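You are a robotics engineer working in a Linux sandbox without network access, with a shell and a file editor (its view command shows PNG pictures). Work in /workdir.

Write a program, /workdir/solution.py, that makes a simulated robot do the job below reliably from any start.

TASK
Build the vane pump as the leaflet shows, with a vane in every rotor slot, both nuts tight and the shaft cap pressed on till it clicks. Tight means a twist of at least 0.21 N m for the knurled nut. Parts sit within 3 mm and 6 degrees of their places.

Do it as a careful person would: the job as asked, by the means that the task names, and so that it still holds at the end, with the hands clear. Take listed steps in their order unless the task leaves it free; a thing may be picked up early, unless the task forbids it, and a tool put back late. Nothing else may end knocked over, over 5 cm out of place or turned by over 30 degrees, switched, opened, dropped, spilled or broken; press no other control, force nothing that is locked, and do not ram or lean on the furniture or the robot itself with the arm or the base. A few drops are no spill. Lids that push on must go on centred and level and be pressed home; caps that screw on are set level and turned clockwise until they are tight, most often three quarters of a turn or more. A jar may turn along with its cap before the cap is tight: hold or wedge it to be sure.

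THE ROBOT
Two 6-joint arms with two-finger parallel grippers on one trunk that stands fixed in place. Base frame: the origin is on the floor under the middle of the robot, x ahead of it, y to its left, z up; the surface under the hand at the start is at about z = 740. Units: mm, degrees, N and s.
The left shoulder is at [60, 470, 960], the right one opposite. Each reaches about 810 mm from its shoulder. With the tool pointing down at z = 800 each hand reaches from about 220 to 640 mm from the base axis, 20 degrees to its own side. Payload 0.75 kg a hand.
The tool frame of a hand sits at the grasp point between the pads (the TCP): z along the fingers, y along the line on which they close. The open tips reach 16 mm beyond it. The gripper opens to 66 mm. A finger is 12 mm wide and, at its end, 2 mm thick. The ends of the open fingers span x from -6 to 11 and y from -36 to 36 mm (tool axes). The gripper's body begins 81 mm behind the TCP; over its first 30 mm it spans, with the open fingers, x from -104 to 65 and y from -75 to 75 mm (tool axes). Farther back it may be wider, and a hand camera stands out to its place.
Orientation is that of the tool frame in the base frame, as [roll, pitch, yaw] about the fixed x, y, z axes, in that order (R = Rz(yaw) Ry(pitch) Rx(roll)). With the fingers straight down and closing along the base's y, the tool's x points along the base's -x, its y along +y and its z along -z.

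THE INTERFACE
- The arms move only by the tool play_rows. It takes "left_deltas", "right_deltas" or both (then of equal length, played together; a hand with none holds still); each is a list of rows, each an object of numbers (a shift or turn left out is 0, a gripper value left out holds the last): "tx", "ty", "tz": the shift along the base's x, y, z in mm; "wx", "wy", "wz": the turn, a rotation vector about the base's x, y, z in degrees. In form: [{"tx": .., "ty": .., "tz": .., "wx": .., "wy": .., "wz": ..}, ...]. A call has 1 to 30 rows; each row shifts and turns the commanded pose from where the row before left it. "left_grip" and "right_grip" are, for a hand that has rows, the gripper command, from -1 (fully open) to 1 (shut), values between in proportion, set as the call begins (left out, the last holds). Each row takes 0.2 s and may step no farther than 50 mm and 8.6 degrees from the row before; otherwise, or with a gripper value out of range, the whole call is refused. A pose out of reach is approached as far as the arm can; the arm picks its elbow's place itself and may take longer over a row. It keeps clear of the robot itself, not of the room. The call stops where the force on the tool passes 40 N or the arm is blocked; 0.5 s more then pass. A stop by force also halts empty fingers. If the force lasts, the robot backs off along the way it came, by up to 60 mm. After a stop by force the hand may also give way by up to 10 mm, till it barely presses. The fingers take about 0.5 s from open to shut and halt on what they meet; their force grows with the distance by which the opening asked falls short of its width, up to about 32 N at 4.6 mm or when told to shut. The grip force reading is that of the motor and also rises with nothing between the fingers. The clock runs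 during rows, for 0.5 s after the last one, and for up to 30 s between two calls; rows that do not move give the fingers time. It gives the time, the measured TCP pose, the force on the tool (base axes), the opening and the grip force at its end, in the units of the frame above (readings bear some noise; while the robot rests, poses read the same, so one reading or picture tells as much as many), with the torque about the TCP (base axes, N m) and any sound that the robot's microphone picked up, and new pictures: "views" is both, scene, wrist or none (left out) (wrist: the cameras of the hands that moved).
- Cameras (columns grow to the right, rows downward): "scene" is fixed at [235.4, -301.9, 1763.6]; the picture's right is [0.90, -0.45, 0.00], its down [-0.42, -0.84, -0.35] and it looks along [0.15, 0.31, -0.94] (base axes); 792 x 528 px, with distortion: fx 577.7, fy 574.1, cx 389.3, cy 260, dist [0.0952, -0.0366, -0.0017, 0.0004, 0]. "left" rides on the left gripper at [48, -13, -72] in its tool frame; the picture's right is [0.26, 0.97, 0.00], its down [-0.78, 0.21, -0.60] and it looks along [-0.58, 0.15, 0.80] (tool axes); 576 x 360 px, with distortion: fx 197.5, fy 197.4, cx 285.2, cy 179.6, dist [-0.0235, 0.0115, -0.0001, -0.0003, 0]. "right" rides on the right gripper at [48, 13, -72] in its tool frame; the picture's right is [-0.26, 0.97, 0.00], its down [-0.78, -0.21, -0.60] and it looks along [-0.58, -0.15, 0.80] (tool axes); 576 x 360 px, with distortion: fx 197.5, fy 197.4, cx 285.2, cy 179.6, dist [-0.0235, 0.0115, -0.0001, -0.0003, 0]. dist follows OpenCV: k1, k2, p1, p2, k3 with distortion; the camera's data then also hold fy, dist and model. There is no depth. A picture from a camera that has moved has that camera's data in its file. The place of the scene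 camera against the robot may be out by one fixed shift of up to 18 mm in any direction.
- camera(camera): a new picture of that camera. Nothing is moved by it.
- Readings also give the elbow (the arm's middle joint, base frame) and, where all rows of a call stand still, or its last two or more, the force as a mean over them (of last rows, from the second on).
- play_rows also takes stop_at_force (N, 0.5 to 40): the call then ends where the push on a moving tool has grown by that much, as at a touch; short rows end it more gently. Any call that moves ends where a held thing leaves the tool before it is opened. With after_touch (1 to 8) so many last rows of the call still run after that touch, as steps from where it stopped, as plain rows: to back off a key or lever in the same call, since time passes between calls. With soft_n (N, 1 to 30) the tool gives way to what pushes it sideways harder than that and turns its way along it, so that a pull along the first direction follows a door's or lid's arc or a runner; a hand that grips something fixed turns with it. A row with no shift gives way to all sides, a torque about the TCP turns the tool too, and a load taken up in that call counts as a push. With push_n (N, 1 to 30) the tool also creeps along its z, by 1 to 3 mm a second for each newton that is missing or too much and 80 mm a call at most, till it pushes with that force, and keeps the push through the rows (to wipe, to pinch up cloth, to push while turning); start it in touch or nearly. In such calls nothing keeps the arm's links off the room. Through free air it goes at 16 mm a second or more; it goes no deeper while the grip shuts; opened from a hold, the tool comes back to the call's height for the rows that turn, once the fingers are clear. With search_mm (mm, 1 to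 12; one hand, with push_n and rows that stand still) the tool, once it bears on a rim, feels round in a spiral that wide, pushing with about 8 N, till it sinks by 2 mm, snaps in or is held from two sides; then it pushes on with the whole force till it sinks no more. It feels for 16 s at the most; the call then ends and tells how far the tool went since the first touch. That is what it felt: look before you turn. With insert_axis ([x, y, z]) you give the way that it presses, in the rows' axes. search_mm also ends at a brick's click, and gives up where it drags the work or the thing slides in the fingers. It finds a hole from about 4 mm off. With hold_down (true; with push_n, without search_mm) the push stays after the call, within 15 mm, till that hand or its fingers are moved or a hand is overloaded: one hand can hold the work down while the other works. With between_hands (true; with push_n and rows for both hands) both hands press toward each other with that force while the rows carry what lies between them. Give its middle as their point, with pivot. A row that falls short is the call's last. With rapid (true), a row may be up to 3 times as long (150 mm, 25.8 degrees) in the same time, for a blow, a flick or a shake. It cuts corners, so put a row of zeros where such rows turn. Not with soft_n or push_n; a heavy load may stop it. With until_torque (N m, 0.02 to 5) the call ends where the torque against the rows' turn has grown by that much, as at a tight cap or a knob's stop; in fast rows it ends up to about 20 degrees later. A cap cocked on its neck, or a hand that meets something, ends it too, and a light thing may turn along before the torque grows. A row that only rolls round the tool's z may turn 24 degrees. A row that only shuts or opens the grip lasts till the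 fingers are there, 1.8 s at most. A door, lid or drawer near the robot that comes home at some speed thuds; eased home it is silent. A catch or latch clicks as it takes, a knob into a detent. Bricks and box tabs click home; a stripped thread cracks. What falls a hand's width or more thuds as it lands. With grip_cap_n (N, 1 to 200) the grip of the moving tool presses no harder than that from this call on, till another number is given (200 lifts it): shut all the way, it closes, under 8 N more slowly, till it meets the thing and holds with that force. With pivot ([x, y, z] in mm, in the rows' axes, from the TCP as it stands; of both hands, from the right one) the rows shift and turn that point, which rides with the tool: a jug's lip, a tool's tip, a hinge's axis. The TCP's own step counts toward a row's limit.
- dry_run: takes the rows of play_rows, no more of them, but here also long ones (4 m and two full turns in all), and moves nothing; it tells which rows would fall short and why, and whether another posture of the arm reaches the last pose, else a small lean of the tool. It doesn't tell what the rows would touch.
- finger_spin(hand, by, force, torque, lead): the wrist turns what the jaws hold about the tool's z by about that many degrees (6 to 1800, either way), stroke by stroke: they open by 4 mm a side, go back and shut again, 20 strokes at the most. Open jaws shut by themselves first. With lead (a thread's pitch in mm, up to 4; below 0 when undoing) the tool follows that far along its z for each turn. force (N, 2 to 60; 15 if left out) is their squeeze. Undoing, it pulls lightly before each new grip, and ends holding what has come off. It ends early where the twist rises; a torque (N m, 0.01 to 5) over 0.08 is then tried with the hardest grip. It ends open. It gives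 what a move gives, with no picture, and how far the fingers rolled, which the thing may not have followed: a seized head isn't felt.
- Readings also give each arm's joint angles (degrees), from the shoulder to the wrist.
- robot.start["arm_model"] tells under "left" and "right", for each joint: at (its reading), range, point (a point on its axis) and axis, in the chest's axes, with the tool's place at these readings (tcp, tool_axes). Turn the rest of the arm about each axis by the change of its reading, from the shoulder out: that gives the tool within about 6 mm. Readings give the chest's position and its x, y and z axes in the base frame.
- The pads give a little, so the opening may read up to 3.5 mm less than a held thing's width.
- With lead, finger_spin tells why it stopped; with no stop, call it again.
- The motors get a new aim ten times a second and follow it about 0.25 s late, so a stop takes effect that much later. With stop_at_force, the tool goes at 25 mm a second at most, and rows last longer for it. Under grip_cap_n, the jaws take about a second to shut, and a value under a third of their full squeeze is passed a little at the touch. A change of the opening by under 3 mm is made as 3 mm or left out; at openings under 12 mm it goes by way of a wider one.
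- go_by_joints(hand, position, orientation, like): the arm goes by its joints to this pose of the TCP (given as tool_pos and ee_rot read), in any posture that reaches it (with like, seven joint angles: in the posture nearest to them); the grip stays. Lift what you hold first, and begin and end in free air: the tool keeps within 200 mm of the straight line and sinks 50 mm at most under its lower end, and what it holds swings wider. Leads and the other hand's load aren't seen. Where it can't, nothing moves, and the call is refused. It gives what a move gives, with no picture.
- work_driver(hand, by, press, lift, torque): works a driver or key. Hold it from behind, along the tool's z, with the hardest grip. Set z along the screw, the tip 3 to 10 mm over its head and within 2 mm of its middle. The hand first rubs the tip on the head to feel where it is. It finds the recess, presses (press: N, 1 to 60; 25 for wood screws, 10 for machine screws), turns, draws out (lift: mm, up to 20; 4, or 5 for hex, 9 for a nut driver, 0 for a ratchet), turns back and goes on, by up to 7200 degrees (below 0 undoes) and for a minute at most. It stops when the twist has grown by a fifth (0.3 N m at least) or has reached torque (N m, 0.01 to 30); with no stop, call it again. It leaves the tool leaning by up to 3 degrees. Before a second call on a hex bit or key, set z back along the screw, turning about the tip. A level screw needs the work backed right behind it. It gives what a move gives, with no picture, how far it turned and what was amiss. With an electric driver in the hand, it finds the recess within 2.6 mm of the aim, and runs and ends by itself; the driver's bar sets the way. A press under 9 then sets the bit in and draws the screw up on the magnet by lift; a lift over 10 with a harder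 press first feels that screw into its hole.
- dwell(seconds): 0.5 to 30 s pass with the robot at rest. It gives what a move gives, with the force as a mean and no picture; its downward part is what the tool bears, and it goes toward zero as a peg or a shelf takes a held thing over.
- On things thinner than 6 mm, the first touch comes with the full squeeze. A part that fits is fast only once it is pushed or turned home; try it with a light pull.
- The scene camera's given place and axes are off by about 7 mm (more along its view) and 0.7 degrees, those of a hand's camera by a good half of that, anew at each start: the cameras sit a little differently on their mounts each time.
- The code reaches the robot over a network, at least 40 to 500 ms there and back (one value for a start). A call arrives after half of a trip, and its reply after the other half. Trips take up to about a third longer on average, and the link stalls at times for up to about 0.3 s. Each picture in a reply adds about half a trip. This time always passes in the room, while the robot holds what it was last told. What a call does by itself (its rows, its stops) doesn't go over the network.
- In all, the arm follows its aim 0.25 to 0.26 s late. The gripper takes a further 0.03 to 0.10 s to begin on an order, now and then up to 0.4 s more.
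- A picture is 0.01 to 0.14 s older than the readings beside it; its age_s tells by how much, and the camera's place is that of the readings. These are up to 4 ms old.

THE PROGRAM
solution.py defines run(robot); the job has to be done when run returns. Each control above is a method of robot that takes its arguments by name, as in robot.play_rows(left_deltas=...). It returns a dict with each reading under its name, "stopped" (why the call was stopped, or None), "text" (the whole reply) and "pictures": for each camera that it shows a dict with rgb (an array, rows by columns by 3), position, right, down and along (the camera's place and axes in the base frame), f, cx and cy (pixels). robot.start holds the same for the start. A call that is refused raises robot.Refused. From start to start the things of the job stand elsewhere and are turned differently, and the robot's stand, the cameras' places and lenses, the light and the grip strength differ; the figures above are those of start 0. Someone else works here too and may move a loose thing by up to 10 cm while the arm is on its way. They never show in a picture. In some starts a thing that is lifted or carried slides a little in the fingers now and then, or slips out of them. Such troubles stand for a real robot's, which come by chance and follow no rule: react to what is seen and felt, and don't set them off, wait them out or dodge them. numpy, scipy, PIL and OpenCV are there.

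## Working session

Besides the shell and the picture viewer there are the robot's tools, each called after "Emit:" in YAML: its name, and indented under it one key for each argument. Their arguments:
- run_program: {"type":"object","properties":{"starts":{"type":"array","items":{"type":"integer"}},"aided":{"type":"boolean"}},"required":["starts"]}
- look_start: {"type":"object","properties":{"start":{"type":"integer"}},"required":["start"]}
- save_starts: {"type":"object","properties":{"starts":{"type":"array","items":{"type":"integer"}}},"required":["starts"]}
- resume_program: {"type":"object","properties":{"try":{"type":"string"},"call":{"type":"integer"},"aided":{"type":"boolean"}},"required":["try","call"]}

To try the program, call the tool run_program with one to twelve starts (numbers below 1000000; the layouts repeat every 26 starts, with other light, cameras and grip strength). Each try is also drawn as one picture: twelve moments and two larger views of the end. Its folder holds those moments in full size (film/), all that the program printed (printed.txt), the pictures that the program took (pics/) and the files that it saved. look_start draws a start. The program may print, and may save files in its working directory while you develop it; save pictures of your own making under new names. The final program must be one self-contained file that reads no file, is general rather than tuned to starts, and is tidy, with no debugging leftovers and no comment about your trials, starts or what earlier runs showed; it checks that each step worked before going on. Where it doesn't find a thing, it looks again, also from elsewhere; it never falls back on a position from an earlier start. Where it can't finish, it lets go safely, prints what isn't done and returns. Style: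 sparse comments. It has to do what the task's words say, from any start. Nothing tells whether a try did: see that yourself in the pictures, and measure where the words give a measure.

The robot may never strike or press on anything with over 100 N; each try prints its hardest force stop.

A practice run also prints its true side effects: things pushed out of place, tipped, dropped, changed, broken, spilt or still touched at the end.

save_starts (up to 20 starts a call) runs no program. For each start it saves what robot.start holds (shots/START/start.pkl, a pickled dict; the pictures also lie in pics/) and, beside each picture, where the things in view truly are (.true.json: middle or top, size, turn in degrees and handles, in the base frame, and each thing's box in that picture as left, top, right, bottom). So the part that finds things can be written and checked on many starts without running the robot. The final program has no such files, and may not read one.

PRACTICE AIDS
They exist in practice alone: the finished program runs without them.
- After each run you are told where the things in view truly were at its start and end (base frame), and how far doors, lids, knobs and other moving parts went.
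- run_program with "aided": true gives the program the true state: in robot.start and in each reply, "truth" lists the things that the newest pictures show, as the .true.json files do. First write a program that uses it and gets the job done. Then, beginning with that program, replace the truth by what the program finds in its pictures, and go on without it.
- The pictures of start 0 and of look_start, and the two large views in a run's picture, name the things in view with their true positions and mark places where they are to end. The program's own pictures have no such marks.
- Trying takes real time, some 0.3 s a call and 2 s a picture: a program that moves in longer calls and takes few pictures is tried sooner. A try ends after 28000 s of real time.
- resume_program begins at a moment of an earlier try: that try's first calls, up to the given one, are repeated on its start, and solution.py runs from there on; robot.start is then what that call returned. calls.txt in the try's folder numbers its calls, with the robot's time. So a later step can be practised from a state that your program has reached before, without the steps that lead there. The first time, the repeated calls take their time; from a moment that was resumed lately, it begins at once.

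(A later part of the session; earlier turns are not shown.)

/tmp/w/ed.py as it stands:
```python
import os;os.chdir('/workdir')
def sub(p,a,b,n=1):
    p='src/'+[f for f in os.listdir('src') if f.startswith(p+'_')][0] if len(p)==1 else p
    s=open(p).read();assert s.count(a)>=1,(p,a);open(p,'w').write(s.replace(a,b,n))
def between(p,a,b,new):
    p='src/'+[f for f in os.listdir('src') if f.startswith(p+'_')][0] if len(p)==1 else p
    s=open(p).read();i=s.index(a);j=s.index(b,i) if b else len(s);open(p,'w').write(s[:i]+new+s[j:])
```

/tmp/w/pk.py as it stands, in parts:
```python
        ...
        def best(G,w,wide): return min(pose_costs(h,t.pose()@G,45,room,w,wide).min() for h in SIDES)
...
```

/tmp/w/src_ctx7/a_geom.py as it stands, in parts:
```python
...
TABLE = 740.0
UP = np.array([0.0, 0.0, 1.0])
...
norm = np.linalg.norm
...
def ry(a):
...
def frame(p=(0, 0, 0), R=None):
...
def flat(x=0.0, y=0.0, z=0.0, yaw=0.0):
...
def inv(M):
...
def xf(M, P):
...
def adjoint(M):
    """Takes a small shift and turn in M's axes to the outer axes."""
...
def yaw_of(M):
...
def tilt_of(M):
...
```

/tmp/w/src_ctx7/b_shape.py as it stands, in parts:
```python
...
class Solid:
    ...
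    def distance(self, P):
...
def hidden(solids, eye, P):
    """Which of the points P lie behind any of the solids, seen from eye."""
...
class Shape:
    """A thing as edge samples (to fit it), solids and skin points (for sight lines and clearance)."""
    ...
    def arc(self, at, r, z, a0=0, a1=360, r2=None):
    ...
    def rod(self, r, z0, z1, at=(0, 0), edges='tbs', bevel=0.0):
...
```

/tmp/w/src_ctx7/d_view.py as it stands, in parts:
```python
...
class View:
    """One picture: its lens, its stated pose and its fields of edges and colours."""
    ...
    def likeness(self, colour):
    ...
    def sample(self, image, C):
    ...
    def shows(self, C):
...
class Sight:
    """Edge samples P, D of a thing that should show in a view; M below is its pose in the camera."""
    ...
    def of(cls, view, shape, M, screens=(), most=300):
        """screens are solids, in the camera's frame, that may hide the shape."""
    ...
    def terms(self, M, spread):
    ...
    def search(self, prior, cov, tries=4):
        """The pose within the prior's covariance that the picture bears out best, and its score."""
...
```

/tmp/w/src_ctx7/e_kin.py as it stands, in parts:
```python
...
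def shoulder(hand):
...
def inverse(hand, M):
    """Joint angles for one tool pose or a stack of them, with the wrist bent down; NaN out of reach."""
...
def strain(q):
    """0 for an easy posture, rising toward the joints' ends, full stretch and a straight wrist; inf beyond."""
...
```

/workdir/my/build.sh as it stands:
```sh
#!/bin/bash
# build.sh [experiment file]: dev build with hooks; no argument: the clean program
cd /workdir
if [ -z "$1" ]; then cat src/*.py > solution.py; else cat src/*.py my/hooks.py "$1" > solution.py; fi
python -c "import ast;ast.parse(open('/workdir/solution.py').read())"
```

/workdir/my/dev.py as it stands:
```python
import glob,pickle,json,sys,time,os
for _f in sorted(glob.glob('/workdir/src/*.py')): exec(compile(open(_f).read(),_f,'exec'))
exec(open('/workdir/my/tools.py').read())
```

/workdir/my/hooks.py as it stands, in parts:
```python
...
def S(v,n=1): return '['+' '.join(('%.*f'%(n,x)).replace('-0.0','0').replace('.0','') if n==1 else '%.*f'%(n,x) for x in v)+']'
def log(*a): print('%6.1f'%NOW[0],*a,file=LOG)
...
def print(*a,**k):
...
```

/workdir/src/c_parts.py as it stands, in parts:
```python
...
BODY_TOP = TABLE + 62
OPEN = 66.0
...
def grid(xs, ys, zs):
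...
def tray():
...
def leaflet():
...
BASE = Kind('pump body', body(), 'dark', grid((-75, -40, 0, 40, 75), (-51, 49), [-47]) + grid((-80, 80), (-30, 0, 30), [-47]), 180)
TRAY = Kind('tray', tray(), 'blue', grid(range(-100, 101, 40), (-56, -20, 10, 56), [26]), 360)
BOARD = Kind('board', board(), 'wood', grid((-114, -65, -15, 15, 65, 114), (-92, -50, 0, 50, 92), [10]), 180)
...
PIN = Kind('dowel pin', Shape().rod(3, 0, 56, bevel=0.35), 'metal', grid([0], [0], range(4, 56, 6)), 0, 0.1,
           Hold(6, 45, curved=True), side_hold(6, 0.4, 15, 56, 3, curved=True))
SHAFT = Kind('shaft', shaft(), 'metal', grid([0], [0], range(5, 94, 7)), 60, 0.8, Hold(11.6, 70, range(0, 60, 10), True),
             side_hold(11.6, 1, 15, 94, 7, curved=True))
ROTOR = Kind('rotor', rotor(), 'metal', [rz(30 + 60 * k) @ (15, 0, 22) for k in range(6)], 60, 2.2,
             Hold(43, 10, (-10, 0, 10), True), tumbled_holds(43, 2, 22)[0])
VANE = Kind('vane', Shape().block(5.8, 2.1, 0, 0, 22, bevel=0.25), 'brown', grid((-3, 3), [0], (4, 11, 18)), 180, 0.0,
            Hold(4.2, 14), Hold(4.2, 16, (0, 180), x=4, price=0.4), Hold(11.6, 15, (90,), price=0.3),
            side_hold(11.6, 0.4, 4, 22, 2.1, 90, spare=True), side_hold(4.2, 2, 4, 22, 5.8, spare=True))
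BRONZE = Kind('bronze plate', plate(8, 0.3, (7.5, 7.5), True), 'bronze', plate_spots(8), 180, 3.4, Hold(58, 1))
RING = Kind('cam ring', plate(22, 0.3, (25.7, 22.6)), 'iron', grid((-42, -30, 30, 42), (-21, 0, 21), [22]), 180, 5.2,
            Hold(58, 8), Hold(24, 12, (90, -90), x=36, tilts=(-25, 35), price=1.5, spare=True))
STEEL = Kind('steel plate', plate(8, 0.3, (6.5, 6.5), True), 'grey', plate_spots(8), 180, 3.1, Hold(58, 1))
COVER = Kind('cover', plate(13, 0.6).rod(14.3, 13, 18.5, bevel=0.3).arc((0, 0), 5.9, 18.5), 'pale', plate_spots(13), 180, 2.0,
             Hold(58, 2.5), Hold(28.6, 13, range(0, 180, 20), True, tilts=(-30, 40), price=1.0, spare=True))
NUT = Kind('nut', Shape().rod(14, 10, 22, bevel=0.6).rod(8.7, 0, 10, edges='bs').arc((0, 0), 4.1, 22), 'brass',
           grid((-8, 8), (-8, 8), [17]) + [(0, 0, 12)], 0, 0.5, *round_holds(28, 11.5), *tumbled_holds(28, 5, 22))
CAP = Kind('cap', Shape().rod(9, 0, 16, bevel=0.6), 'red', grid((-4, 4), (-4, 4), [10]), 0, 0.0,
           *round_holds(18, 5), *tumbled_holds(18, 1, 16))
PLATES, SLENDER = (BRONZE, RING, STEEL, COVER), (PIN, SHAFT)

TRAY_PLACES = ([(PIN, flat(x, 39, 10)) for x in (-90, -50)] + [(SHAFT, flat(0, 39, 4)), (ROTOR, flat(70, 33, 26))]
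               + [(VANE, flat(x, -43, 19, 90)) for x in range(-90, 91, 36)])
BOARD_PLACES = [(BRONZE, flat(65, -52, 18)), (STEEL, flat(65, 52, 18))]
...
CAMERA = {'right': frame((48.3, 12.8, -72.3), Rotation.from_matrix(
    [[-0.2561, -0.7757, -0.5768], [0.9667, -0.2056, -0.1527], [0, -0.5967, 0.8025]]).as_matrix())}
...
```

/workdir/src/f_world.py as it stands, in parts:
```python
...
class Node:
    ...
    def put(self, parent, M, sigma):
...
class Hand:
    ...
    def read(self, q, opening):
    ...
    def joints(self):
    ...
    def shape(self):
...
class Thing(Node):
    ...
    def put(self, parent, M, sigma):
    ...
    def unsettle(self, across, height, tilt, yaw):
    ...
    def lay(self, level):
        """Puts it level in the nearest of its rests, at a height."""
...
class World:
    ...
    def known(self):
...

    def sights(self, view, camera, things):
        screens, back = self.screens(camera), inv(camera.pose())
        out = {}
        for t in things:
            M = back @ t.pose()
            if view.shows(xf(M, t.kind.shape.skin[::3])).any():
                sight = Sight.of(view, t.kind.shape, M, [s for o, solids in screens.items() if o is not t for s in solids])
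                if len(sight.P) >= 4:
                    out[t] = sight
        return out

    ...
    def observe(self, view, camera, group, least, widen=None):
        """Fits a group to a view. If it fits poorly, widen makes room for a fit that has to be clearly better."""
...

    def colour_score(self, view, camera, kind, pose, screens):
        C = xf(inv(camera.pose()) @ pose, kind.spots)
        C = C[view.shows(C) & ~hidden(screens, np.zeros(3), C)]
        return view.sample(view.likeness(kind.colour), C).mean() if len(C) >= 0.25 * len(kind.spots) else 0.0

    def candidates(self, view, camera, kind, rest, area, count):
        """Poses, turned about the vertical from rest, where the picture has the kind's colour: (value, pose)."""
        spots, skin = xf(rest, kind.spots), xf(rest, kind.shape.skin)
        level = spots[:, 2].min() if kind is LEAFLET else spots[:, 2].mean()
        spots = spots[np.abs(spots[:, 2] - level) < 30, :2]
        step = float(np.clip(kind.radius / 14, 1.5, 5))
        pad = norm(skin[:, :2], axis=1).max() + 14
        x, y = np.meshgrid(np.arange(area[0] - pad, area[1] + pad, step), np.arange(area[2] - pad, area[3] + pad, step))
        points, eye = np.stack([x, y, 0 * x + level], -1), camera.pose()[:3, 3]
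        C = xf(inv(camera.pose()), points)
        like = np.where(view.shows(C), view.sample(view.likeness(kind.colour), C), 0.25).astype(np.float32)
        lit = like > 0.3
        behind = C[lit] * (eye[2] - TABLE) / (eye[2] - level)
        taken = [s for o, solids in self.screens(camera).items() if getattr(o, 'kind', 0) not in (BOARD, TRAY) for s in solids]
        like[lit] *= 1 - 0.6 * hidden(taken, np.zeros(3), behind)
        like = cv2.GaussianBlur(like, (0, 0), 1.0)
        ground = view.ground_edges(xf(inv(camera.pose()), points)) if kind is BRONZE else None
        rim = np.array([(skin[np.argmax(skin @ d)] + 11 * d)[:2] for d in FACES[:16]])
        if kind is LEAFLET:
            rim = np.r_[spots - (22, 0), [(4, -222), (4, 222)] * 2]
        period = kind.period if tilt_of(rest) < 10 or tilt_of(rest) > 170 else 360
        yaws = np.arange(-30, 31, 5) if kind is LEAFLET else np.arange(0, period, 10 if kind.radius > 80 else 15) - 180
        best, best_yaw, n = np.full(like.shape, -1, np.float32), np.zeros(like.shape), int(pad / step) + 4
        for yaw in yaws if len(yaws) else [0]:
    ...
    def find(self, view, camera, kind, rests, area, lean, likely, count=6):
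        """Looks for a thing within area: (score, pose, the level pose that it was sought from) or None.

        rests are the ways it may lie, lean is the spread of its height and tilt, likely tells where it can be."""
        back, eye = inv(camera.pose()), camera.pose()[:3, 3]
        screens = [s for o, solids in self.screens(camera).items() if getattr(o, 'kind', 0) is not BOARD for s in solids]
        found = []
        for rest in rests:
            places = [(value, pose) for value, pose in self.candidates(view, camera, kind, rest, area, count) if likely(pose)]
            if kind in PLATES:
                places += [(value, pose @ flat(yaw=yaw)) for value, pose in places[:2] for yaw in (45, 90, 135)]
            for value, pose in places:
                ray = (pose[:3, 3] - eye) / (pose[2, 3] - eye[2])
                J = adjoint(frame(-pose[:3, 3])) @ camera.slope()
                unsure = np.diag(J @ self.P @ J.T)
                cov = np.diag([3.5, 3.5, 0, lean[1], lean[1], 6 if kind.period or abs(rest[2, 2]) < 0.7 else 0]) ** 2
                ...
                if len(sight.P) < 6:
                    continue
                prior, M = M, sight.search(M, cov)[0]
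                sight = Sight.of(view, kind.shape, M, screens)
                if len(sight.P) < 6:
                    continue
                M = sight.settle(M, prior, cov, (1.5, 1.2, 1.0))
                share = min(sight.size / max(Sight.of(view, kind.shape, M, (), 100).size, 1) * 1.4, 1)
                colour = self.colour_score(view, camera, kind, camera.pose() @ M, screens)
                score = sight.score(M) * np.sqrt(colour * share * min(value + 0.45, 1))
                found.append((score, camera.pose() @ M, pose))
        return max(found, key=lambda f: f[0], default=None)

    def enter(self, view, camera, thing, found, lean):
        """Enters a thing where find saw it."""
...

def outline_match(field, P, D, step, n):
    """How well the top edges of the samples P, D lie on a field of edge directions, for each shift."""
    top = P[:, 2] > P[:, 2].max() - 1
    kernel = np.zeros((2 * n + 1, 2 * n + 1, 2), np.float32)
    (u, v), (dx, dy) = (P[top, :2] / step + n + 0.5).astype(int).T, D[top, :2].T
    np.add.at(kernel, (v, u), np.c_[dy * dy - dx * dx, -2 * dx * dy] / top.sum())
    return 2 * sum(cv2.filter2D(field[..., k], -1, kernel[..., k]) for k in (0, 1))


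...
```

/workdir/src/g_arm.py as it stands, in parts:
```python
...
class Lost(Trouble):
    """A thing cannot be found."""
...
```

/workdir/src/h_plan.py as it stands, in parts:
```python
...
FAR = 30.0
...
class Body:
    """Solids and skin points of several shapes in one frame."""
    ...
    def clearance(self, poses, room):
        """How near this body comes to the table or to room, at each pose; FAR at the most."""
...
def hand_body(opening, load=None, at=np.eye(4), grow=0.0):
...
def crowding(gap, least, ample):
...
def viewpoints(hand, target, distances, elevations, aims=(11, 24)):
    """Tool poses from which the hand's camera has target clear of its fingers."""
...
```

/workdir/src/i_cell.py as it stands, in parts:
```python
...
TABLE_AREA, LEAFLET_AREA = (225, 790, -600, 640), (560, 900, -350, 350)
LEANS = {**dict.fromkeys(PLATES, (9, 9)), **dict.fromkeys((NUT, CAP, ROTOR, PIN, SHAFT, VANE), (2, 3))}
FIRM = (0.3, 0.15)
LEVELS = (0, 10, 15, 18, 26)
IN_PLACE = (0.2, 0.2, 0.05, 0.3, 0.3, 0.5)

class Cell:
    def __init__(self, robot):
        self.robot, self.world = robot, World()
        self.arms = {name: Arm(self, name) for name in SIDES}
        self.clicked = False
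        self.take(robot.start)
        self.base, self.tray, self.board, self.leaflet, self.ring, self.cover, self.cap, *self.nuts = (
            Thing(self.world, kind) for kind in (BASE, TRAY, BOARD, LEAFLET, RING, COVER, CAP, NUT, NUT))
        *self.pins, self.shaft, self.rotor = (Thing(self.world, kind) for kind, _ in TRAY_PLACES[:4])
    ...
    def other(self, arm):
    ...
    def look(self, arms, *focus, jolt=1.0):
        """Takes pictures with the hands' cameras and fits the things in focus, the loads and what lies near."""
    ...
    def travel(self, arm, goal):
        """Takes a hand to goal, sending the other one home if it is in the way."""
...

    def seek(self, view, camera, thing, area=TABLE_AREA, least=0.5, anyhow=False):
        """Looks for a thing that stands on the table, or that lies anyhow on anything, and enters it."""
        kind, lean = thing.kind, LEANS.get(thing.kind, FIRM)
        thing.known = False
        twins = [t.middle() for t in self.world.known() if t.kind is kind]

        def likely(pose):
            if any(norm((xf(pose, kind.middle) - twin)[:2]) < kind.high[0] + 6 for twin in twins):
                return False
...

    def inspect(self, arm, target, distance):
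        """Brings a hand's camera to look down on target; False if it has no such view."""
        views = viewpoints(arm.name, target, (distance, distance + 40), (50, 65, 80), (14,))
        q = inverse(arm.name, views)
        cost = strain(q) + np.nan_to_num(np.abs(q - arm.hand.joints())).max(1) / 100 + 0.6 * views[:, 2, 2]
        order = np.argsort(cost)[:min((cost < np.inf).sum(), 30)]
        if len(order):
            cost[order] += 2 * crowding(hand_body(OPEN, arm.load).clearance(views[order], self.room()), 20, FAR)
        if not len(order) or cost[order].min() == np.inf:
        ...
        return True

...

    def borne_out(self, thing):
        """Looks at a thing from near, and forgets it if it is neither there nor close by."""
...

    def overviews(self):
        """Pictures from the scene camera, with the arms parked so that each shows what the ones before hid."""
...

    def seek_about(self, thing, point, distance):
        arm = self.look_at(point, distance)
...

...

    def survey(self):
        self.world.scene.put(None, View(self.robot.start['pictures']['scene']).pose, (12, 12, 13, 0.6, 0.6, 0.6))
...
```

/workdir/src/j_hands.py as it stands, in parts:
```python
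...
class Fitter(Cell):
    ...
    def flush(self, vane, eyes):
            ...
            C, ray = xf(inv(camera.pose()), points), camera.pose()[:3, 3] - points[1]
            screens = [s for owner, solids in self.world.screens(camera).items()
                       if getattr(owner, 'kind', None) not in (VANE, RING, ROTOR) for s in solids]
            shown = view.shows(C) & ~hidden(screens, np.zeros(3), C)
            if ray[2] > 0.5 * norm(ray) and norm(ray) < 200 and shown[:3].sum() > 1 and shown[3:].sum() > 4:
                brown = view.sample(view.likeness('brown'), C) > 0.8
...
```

```bash
cd /workdir; for s in 130 133; do echo "## $s"; grep -h "TOSS\|FOUND\|FAILED\|Error\|Trouble\|Lost\|STOPPED\|heard\|checkpoint" runs/033_start$s/log.txt | cut -c1-170; done
```

```text
## 130
  63.0 TOSS dowel pin [574 -79 847]
  73.7 PRINT FOUND dowel pin True [702 -138 742] tilt 91 head -92 0.80 TRUE [632 -246 778] yaw -101 tilt 0
  73.7 === checkpoint d09 call 45 cpu 6
  97.5 TOSS shaft [594 -198 898]
 191.4 FAILED shaft Traceback (most recent call last):
    raise Lost(f'the {thing.kind.name} is nowhere to be seen')
<run_path>.Lost: the shaft is nowhere to be seen
 191.4 === checkpoint d11 call 108 cpu 25
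 213.0 TOSS vane [478 -65 935]
 214.5 TEXT heard: thud
 222.7 PRINT FOUND vane True [484 -79 761] tilt 89 head 178 0.80 TRUE [490 -75 758] yaw -83 tilt 90
 222.7 === checkpoint d13 call 128 cpu 28
 244.8 TOSS vane [473 -71 945]
 246.3 TEXT heard: thud, thud
 256.1 PRINT FOUND vane True [513 -154 743] tilt 88 head 150 0.87 TRUE [520 -153 742] yaw -117 tilt 90
 256.1 === checkpoint d15 call 151 cpu 31
 285.1 TOSS vane [526 -59 928]
 286.6 TEXT heard: thud
 294.9 PRINT FOUND vane True [557 -130 742] tilt 90 head 128 0.86 TRUE [564 -128 742] yaw 40 tilt 90
 294.9 === checkpoint d18 call 175 cpu 35
 321.7 TOSS nut [487 -140 922]
 323.2 TEXT heard: thud
 331.8 PRINT FOUND nut True [464 -151 752] tilt 179 head 112 0.78 TRUE [470 -148 751] yaw -160 tilt 180
 331.8 === checkpoint d07 call 196 cpu 38
 353.7 TOSS nut [430 -100 871]
 355.1 TEXT heard: thud
 356.8 TEXT heard: thud
 357.9 TEXT heard: thud, thud, thud, thud
 458.0 FAILED nut Traceback (most recent call last):
    raise Lost(f'the {thing.kind.name} is nowhere to be seen')
<run_path>.Lost: the nut is nowhere to be seen
 458.0 === checkpoint d08 call 254 cpu 66
 482.9 TOSS cap [407 -86 835]
 501.0 PRINT FOUND cap True [390 -82 749] tilt 0 head -102 0.89 TRUE [389 -85 748] yaw -63 tilt 0
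 501.0 === checkpoint d06 call 277 cpu 69
 528.8 TOSS dowel pin [436 -68 891]
 530.2 TEXT heard: thud
 598.2 PRINT FOUND dowel pin True [697 -145 743] tilt 90 head -92 0.77 TRUE [583 -82 768] yaw -80 tilt 0
 598.2 === checkpoint d10 call 324 cpu 87
 617.0 TOSS rotor [603 -296 854]
 625.9 PRINT FOUND rotor True [604 -298 776] tilt 0 head -154 0.83 TRUE [609 -294 777] yaw -89 tilt 0
 625.9 === checkpoint d12 call 342 cpu 89
 642.4 === checkpoint end call 348 cpu 89
## 133
  76.2 TOSS dowel pin [497 32 907]
 107.4 PRINT FOUND dowel pin True [539 156 743] tilt 90 head 61 0.54 TRUE [539 170 752] yaw 146 tilt 109
 107.4 === checkpoint d09 call 49 cpu 10
 134.0 TOSS shaft [426 -61 935]
 135.7 TEXT heard: thud
 172.2 PRINT FOUND shaft True [713 138 746] tilt 90 head 91 0.56 TRUE [386 -123 747] yaw 169 tilt 91
 172.2 === checkpoint d11 call 80 cpu 16
 197.1 TOSS vane [495 -83 890]
 198.8 TEXT heard: thud
 210.3 PRINT FOUND vane True [481 -98 742] tilt 90 head -93 0.82 TRUE [481 -98 748] yaw 178 tilt 129
 210.3 === checkpoint d13 call 98 cpu 21
 234.2 TOSS vane [464 -41 948]
 235.7 TEXT heard: thud
 253.2 PRINT FOUND vane True [467 -43 810] tilt 86 head 179 0.72 TRUE [464 -40 813] yaw 0 tilt 0
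 253.2 === checkpoint d15 call 121 cpu 27
 280.8 TOSS vane [449 -66 974]
 282.4 TEXT heard: thud
 292.8 PRINT FOUND vane True [399 -153 747] tilt 88 head -80 0.67 TRUE [460 -179 770] yaw -37 tilt 0
 292.8 === checkpoint d18 call 142 cpu 31
 317.1 TOSS nut [582 -81 876]
 328.3 PRINT FOUND nut True [581 -84 752] tilt 2 head -105 0.89 TRUE [582 -82 751] yaw 10 tilt 0
 328.3 === checkpoint d07 call 163 cpu 33
 357.3 TOSS nut [527 -10 924]
 358.9 TEXT heard: thud
 470.2 FAILED nut Traceback (most recent call last):
    raise Lost(f'the {thing.kind.name} is nowhere to be seen')
<run_path>.Lost: the nut is nowhere to be seen
 470.2 === checkpoint d08 call 219 cpu 61
 496.7 TOSS cap [545 -50 892]
 498.1 TEXT heard: thud
 610.9 FAILED cap Traceback (most recent call last):
    raise Lost(f'the {thing.kind.name} is nowhere to be seen')
<run_path>.Lost: the cap is nowhere to be seen
 610.9 === checkpoint d06 call 274 cpu 86
 642.3 TOSS dowel pin [437 -64 894]
 643.9 TEXT heard: thud
 652.6 PRINT FOUND dowel pin True [394 -137 744] tilt 89 head -79 0.73 TRUE [435 -63 780] yaw -101 tilt 0
 652.6 === checkpoint d10 call 296 cpu 91
 679.4 TOSS rotor [510 -105 896]
 681.9 TEXT heard: thud
 690.2 PRINT FOUND rotor True [525 -125 749] tilt 1 head -84 0.81 TRUE [522 -126 751] yaw -117 tilt 0
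 690.2 === checkpoint d12 call 317 cpu 93
 708.4 === checkpoint end call 322 cpu 94
```

```bash
cd /workdir; ls runs/033_start130/pics | grep scene | tail -3; python - <<'E'
import cv2,glob,numpy as np
ims=[]
for s in (130,133):
    f=sorted(glob.glob(f'/workdir/runs/033_start{s}/pics/*scene.png'))[-1];im=cv2.imread(f);ims.append(cv2.resize(im[20:500,100:760],None,fx=1.5,fy=1.5,interpolation=cv2.INTER_CUBIC))
cv2.imwrite('/workdir/my/a.png',np.vstack(ims))
E
```

```text
360_scene.png
394_scene.json
394_scene.png
```

View /workdir/my/a.png

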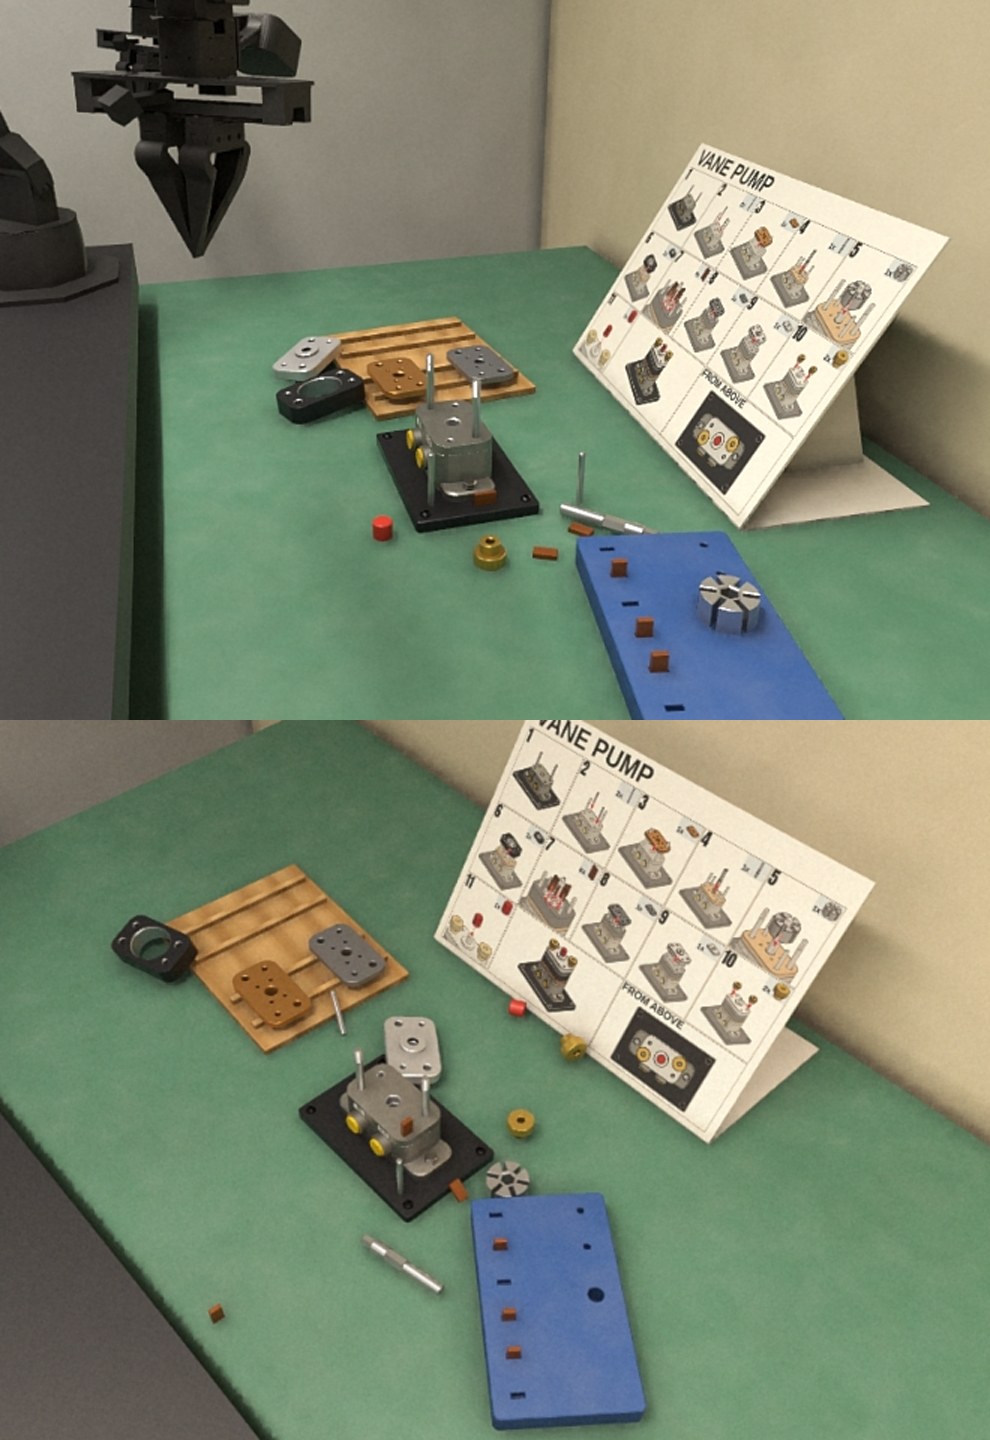

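```bash
cd /workdir; cat my/zm.py; cat my/tools.py | head -40; for a in "130 73.7" "133 107.4" "133 172.2" "133 253.2" "133 292.8" "133 210.3"; do set -- $a; grep "^ *$2 look" runs/033_start$1/log.txt | cut -c1-100; done
```

```text
# zm.py run cols half names... : re-fits looks and shows crops centred on the load (or the focus thing)
exec(open('/tmp/w/z.py').read())
def log(*a): pass
run,cols,half=sys.argv[1],int(sys.argv[2]),int(sys.argv[3]);ims=[]
size=min(1400//cols,460)
for n in sys.argv[4:]:
    c,arms,focus,T=reload(run,int(n[:-1]));_look(c,arms,*focus)
    a=c.arms['left' if n[-1]=='l' else 'right'];v=c.views[a];cam=a.hand.camera
    t=([x.load for x in c.arms.values() if x.load] or focus[::-1] or [c.base])[0]
    if os.environ.get('T'): t=eval(os.environ['T'])
    ce=v.pixels(xf(inv(cam.pose()),t.middle()))
    S_=c.world.sights(v,cam,[x for x in c.world.known() if x is not c.leaflet])
    im=overlay(v,[] if os.environ.get('RAW') else [si.project(c.world.relative(cam,x)[0])[0] for x,si in S_.items()],size=size,centre=ce,half=half,dot=3,gamma=.7)
    cv2.putText(im,n,(4,20),0,.7,(0,0,0),4);cv2.putText(im,n,(4,20),0,.7,(255,255,255),1);ims.append(im)
while len(ims)%cols: ims.append(ims[0]*0)
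cv2.imwrite('/workdir/my/a.png',np.vstack([np.hstack(ims[i:i+cols]) for i in range(0,len(ims),cols)])[:,:,::-1])
import glob,pickle,json,sys,time,os
np.set_printoptions(precision=2,suppress=True,linewidth=200)
def save(name,ims,cols=1):
    h=max(i.shape[0] for i in ims);w=max(i.shape[1] for i in ims)
    ims=[cv2.copyMakeBorder(np.ascontiguousarray(i),0,h-i.shape[0],0,w-i.shape[1],0) for i in ims]
    while len(ims)%cols: ims.append(np.zeros_like(ims[0]))
    cv2.imwrite(name,np.vstack([np.hstack(ims[i:i+cols]) for i in range(0,len(ims),cols)])[:,:,::-1])
def overlay(v,sets,size=480,centre=None,half=None,flip=True,text='',gamma=.8,dot=4):
    allp=np.vstack([s for s in sets if len(s)]+[np.zeros((0,2))])
    if centre is None: centre=(allp.max(0)+allp.min(0))/2 if len(allp) else v.size/2
    if half is None: half=max((allp.max(0)-allp.min(0)).max()/2+10,25) if len(allp) else 280
    sc=size/2/half*(-1 if flip else 1)
    A=np.array([[sc,0,size/2-sc*centre[0]],[0,sc,size/2-sc*centre[1]]])
    im=cv2.warpAffine((255*(v.rgb/255.)**gamma).astype(np.uint8),A,(size,size),flags=cv2.INTER_CUBIC)
    for s,col in zip(sets,[(255,0,255),(255,255,0),(0,255,255),(255,0,0),(255,128,0)]*9):
        for u in s: cv2.circle(im,tuple(((A@[u[0],u[1],1])*4).round().clip(-9999,19999).astype(int).tolist()),dot,col,-1,cv2.LINE_AA,2)
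    for k,t in enumerate(text.split('\n')):
        cv2.putText(im,t,(3,14+15*k),0,.45,(0,0,0),3);cv2.putText(im,t,(3,14+15*k),0,.45,(255,255,255),1)
    return im
def rect(v,M,z,ext=(-60,60,-40,40),sc=8,gamma=.8):
    x,y=np.meshgrid(np.arange(ext[0],ext[1],1/sc),np.arange(ext[3],ext[2],-1/sc))
    uv=v.pixels(xf(M,np.stack([x,y,x*0+z],-1))).astype(np.float32)
    im=cv2.remap((255*(v.rgb/255.)**gamma).astype(np.uint8),uv[...,0],uv[...,1],cv2.INTER_CUBIC)
    for X in range(int(np.ceil(ext[0]/10)*10),ext[1],10):
        for Y in range(int(np.ceil(ext[2]/10)*10),ext[3],10):
            cv2.circle(im,(int((X-ext[0])*sc),int((ext[3]-Y)*sc)),3 if X==Y==0 else 1,(255,0,0),-1)
    return im
def loadpic(path):
    p=json.load(open(path+'.json'));p['rgb']=cv2.imread(path+'.png')[:,:,::-1].copy();return p
def total(VM,shape,sp=.7):
    t=0;w=0
    for v,M,*scr in VM:
        s=Sight.of(v,shape,M,*scr,most=900)
        if len(s.P)>5: t+=s.score(M,sp)*s.size;w+=s.size
    return t/w
def bundle(VM,make,p,steps,iters=3,cov=np.eye(6)*100):
    for it in range(iters):
        for k,st in steps.items():
            st=st/(1+it*.7);c=p[k];xs=np.arange(-3,4)*st
            sc=[total(VM,make(**{**p,k:c+x})) for x in xs]
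  73.7 look 10 r[-1 0.2 4.9] pin:0.80/23
 107.4 look 14 l[-1.7 -4.4 4.7] pin:0.54/13
 172.2 look 23 l[-0.7 -1.5 2.8] shaft:0.56/54
 253.2 look 38 r[-1.5 -0.3 -0.3] vane:0.72/21
 292.8 look 45 r[4 4.3 -0.7] vane:0.67/18
 210.3 look 30 r[0.2 -1.2 -5.1] vane:0.00/0
```

```bash
cd /workdir; rm my/a.png; python my/zm.py 033_start130 4 50 10r; cp my/a.png /tmp/w/p1.png; python my/zm.py 033_start133 4 50 14l 23l 38r 45r; python - <<'E'
import cv2,numpy as np
cv2.imwrite('/workdir/my/a.png',np.vstack([cv2.imread('/workdir/my/a.png'),cv2.imread('/tmp/w/p1.png')]))
E
python - <<'E'
import cv2,numpy as np
for s in range(0,26,2):
    im=cv2.imread(f'/workdir/shots/{s}/pics/000_scene.png') if 0 else None
import pickle
exec(open('/workdir/my/dev.py').read())
for s in range(26):
    st=pickle.load(open(f'/workdir/shots/{s}/start.pkl','rb'));v=View(st['pictures']['scene'])
    P=np.array(grid(range(260,660,40),range(-500,500,50),[740]));C=xf(inv(v.pose),P);C=C[v.shows(C)]
    print(s,np.median(v.sample(v.rgb,C),0).astype(int),end='; ')
E
```

```text
0 [ 96 117  98]; 1 [ 77 108  88]; 2 [ 99 123 107]; 3 [76 92 88]; 4 [71 93 78]; 5 [ 89 118  94]; 6 [78 99 81]; 7 [69 91 76]; 8 [ 88 101  93]; 9 [ 79 100  83]; 10 [72 87 77]; 11 [ 98 126 108]; 12 [ 83 101  91]; 13 [110 136 104]; 14 [82 99 78]; 15 [79 95 78]; 16 [ 91 109  84]; 17 [71 92 75]; 18 [ 74 108  96]; 19 [ 86 113  92]; 20 [70 94 76]; 21 [75 90 78]; 22 [ 98 118 108]; 23 [74 92 76]; 24 [ 77 100  92]; 25 [ 88 118 101]; 
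```

View /workdir/my/a.png

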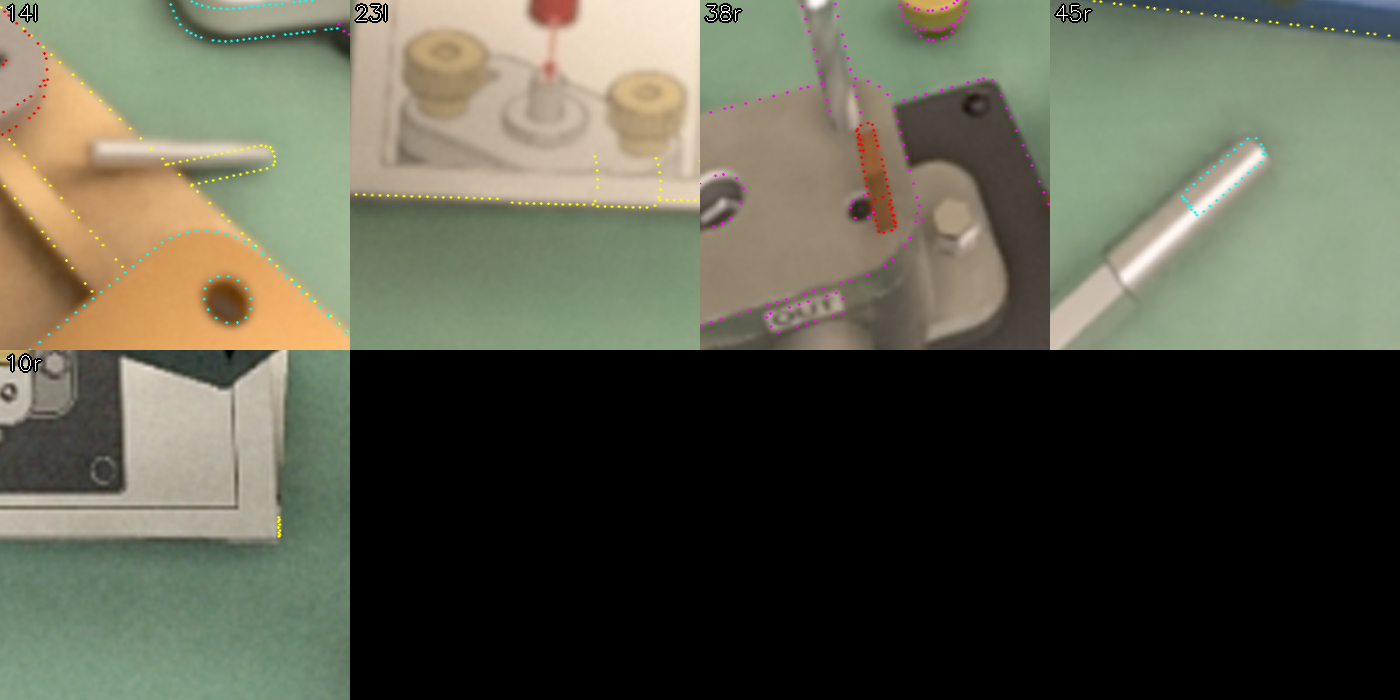

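```bash
cd /workdir; python - <<'E'
import pickle,numpy as np
L=pickle.load(open('/workdir/my/leaf.pkl','rb'))
print([(int(M[0,3]),int(M[1,3]),int(np.degrees(np.arctan2(M[1,0],M[0,0])))) for M in L.values() if M is not None])
E
cat > /tmp/w/e5.py <<'E'
exec(open('/tmp/w/ed.py').read())
sub('c',"Shape().rod(9, 0, 16, bevel=0.6), 'red'","Shape().rod(9, 0, 16, bevel=0.6).arc((0, 0), 5.9, 0), 'red'")
sub('f','''"""Looks for a thing within area: (score, pose, the level pose that it was sought from) or None.''','''"""Looks for a thing within area: a list of (score, pose, the level pose that it was sought from), the best first.''')
sub('f','''        return max(found, key=lambda f: f[0], default=None)
''','''        return sorted(found, key=lambda f: -f[0])
''')
sub('f','''        screens = [s for o, solids in self.screens(camera).items() if getattr(o, 'kind', 0) is not BOARD for s in solids]
        found = []
''','''        screens, found = self.solids_but(camera, BOARD), []
''')
sub('f','''        taken = [s for o, solids in self.screens(camera).items() if getattr(o, 'kind', 0) not in (BOARD, TRAY) for s in solids]
        like[lit] *= 1 - 0.6 * hidden(taken, np.zeros(3), behind)
''','''        like[lit] *= 1 - 0.6 * hidden(self.solids_but(camera, BOARD, TRAY), np.zeros(3), behind)
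''')
sub('f','''    def sights(self, view, camera, things):''','''    def solids_but(self, camera, *kinds):
        return [s for owner, solids in self.screens(camera).items() if getattr(owner, 'kind', None) not in kinds for s in solids]

    def sights(self, view, camera, things):''')
sub('j','''            screens = [s for owner, solids in self.world.screens(camera).items()
                       if getattr(owner, 'kind', None) not in (VANE, RING, ROTOR) for s in solids]
            shown = view.shows(C) & ~hidden(screens, np.zeros(3), C)
''','''            shown = view.shows(C) & ~hidden(self.world.solids_but(camera, VANE, RING, ROTOR), np.zeros(3), C)
''')
between('f','    def colour_score(','    def candidates(','')
sub('f','''colour = self.colour_score(view, camera, kind, camera.pose() @ M, screens)
                score = sight.score(M) * np.sqrt(colour * share''','''score = sight.score(M) * np.sqrt(colour_score(view, kind, M, screens) * share''')
sub('f','''def outline_match(''','''def colour_score(view, kind, M, screens):
    C = xf(M, kind.spots)
    C = C[view.shows(C) & ~hidden(screens, np.zeros(3), C)]
    return view.sample(view.likeness(kind.colour), C).mean() if len(C) >= 0.25 * len(kind.spots) else 0.0


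def fit_shots(kind, pose, shots):
    """Fits a thing, from about pose, to shots (view, the room's pose in its camera, screens): evidence, score, pose."""
    about = adjoint(frame(kind.middle))
    cov, slack = (about @ np.diag([mm] * 3 + [deg] * 3) ** 2 @ about.T for mm, deg in ((9, 14), (1.3, 1)))
    marks = []
    for view, back, screens in shots * 2:
        sight = Sight.of(view, kind.shape, back @ pose, screens)
        if len(sight.P) < 6:
            return 0.0, 0.0, pose
        M, score = sight.search(back @ pose, cov)
        pose, cov = inv(back) @ M, np.linalg.inv(np.linalg.inv(cov) + 0.5 * sight.terms(M, 1.0)[0]) + slack
        marks.append((score * min(colour_score(view, kind, M, screens) + 0.4, 1), sight.size))
    scores, sizes = np.array(marks[len(shots):]).T
    return (scores - 0.4) @ sizes, scores.min(), pose


def outline_match(''')
between('i','    def seek(self','    def inspect(','''    def sightings(self, view, camera, thing, area, lean, anyhow=False):
        """Where a view may show a thing that stands on the table, or that lies anyhow on anything."""
        kind, thing.known = thing.kind, False
        twins = [t.middle() for t in self.world.known() if t.kind is kind]

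        def likely(pose):
            middle = xf(pose, kind.middle)
            if any(norm((middle - twin)[:2]) < kind.high[0] + 6 for twin in twins):
                return False
            if kind.holds and self.leaflet.known and xf(inv(self.leaflet.pose()), middle)[0] > -25:
                return False
            under = self.ground(xf(pose, kind.spots)) - xf(pose, kind.shape.skin)[:, 2].min() if len(levels) > 1 else [0]
            return min(under) < 4 and max(under) > -4

        levels = [BODY_TOP if kind is BASE else TABLE + 7 if kind in PLATES else TABLE]
        if anyhow and kind in SMALL:
            levels = [*(TABLE + np.array(LEVELS)), *self.ground(self.base.pose()[None, :3, 3])]
        rests = [flat(z=z) @ rest for z in levels for rest in (kind.rests if thing.fell else kind.rests[:1])]
        return self.world.find(view, camera, kind, rests, area, lean, likely)

    def seek(self, view, camera, thing, area=TABLE_AREA, least=0.5, anyhow=False):
        """Looks for a thing in a view, and enters it."""
        kind, lean = thing.kind, LEANS.get(thing.kind, FIRM)
        found = self.sightings(view, camera, thing, area, lean, anyhow)
        if not found or found[0][0] < least:
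            return False
        score, pose, level = found[0]
        if kind in (BASE, BOARD, TRAY) and yaw_of(pose) > 0:
            pose, level = pose @ flat(yaw=180), level @ flat(yaw=180)
        self.world.enter(view, camera, thing, (score, pose, level), lean)
        contents = {TRAY: zip(self.pins + [self.shaft, self.rotor] + self.vanes, TRAY_PLACES),
                    BOARD: zip((self.bronze, self.steel), BOARD_PLACES)}
        for part, (_, M) in contents.get(kind, ()):
            if not part.seen:
                part.put(thing, M, IN_PLACE)
        return True

''')
between('i','    def inspect(','    def borne_out(','''    def inspect(self, arm, target, distance, apart=None):
        """Brings a hand's camera to look down on target, from another side than apart; False if it has no such view."""
        views, room = viewpoints(arm.name, target, (distance, distance + 40), (50, 65, 80), (14,)), self.room()
        q, eyes = inverse(arm.name, views), views[:, :3, 3] + views[:, :3, :3] @ CAMERA[arm.name][:3, 3]
        cost = strain(q) + np.nan_to_num(np.abs(q - arm.hand.joints())).max(1) / 100 + 0.6 * views[:, 2, 2]
        if apart is not None:
            cost += 8 * np.maximum((eyes - target) @ (apart - target) / norm(eyes - target, axis=1) / norm(apart - target) - 0.6, 0)
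        order = np.argsort(cost)[:min((cost < np.inf).sum(), 50)]
        if len(order):
            screens = [s for s in room.solids if s.distance(target) > 0]
            cost[order] += 2 * crowding(hand_body(OPEN, arm.load).clearance(views[order], room), 20, FAR)
            cost[order] += [2 * hidden(screens, eyes[i], target[None]).mean() for i in order]
        if not len(order) or cost[order].min() == np.inf:
            return False
        self.travel(arm, views[order[cost[order].argmin()]])
        return True

    def nearest(self, point):
        return self.arms['left' if point[1] > 0 else 'right']

    def look_at(self, point, distance, *focus, apart=None):
        """Looks down on a point with the nearer hand that can, and returns that hand."""
        distance += 0 if self.base.known and self.tray.known else 70
        for arm in self.nearest(point), self.other(self.nearest(point)):
            if not arm.load and self.inspect(arm, point, distance, apart):
                self.look([arm], *focus)
                return arm
        return None

    def seek_near(self, arm, thing, point, reach, least):
        return self.seek(self.views[arm], arm.hand.camera, thing, area_round(point, reach), least, True)

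''')
sub('i','''class Cell:''','''def area_round(point, reach):
    return max(point[0] - reach, TABLE_AREA[0]), point[0] + reach, point[1] - reach, point[1] + reach


class Cell:''')
between('i','    def seek_about(','    def survey(','''    def pinpoint(self, thing, point):
        """Looks at a point from two sides, and enters a fallen thing in the pose that both pictures bear out best."""
        kind, shots, guesses, eye, room = thing.kind, [], [], None, self.room()
        for way in (1, -1):
            arm = self.look_at(point, 140, apart=eye)
            if not arm:
                return False
            view, camera = self.views[arm], arm.hand.camera
            eye = camera.pose()[:3, 3]
            shots.append((view, inv(camera.pose()), self.world.solids_but(camera, BOARD)))
            guesses += [(f[1], way) for f in self.sightings(view, camera, thing, area_round(point, 45), TUMBLED, True)[:7]]
        body = Body([(kind.shape, np.eye(4))])
        fits = [fit_shots(kind, pose, shots[::way]) for pose, way in guesses]
        log('   fits', *['%.0f/%.2f/t%.0f/%.0f' % (f[0], f[1], tilt_of(f[2]), body.clearance(f[2][None], room)[0]) for f in sorted(fits, key=lambda f: -f[0])[:5]])
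        fits = [f for f in fits if f[1] > 0.5 and -5 < body.clearance(f[2][None], room)[0] < 7]
        if not fits:
            return False
        pose = max(fits, key=lambda f: f[0])[2]
        if kind in (PIN, VANE, ROTOR) and pose[:3, 2] @ (shoulder(self.nearest(point).name) - point + 1000 * UP) < 0:
            pose = pose @ frame(kind.height * UP, ry(180))
        self.enter_fallen(thing, pose)
        self.world.observe(view, camera, [thing], 0.45)
        return True

    def enter_fallen(self, thing, pose):
        """Enters a thing at a pose, but level on its ground if it is nearly so."""
        kind, ground = thing.kind, self.ground(xf(pose, thing.kind.spots)).max()
        thing.put(None, pose, np.zeros(6))
        thing.lay(ground)
        if norm(thing.M[:3, 2] - pose[:3, 2]) < 0.15 and abs((thing.middle() - xf(pose, kind.middle))[2]) < 4.5:
            return thing.unsettle(3, 0.5, 0.7, 3)
        thing.put(None, pose, np.zeros(6))
        thing.unsettle(3, 2, 3, 3)

    def follow_up(self, view, camera, thing, area, least, tried):
        """Looks for a thing in a view and then from near; tried lists the places that proved wrong."""
        if not thing.fell or thing.kind not in SMALL:
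            return self.seek(view, camera, thing, area, least, True) and self.borne_out(thing)
        most = len(tried) + 3
        for score, pose, _ in self.sightings(view, camera, thing, area, TUMBLED, True):
            point = xf(pose, thing.kind.middle)
            if score > least - 0.13 and len(tried) < most and all(norm(point - p) > 22 for p in tried):
                tried.append(point)
                log('   try', S(point, 0), '%.2f' % score)
                if self.pinpoint(thing, point):
                    return True
        return False

    def seek_about(self, thing, point, distance, tried, apart=None):
        arm = self.look_at(point, distance, apart=apart)
        return bool(arm) and self.follow_up(self.views[arm], arm.hand.camera, thing, area_round(point, 160), 0.45, tried)

    def locate(self, thing):
        """Finds a thing anew: round about where it was, then from the scene camera, then all over the table."""
        holder, last, tried = thing.parent, [thing.middle()] if thing.seen else [], []
        if thing.known and holder in (self.tray, self.board):
            self.look_at(last[0], 220, holder)
            if holder.score < 0.4:
                self.locate(holder)
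                self.look_at(thing.middle(), 180, thing)
            if thing.score > 0.48:
                return
        thing.known = False
        for point in last:
            point, camera = point * (1, 1, 0) + UP * (TABLE + 20), self.nearest(point).hand.camera
            if self.seek_about(thing, point, 200, tried) or self.seek_about(thing, point, 250, tried, camera.pose()[:3, 3]):
                return
        if any(self.follow_up(view, self.world.scene, thing, TABLE_AREA, 0.4, tried) for view in self.overviews()):
            return
        thing.fell = True
        places = np.array(grid((350, 560), range(-450, 500, 225), [TABLE + 10]))
        for point in sorted(places, key=lambda p: norm(p - last[0]) if last else 0):
            if self.seek_about(thing, point, 210, tried):
                return
        raise Lost(f'the {thing.kind.name} is nowhere to be seen')

''')
sub('i','''LEANS = {**dict.fromkeys(PLATES, (9, 9)), **dict.fromkeys((NUT, CAP, ROTOR, PIN, SHAFT, VANE), (2, 3))}
FIRM = (0.3, 0.15)''','''LEANS = {**dict.fromkeys(PLATES, (9, 9)), **dict.fromkeys((NUT, CAP, ROTOR), (2, 3))}
FIRM, TUMBLED = (0.3, 0.15), (4, 10)''')
sub('c',"PLATES, SLENDER = (BRONZE, RING, STEEL, COVER), (PIN, SHAFT)","PLATES, SLENDER = (BRONZE, RING, STEEL, COVER), (PIN, SHAFT)\nSMALL = (PIN, SHAFT, ROTOR, VANE, NUT, CAP)")
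E
python /tmp/w/e5.py; my/build.sh my/x9.py
```

```text
Traceback (most recent call last):
  File "<stdin>", line 2, in <module>
FileNotFoundError: [Errno 2] No such file or directory: '/workdir/my/leaf.pkl'
```

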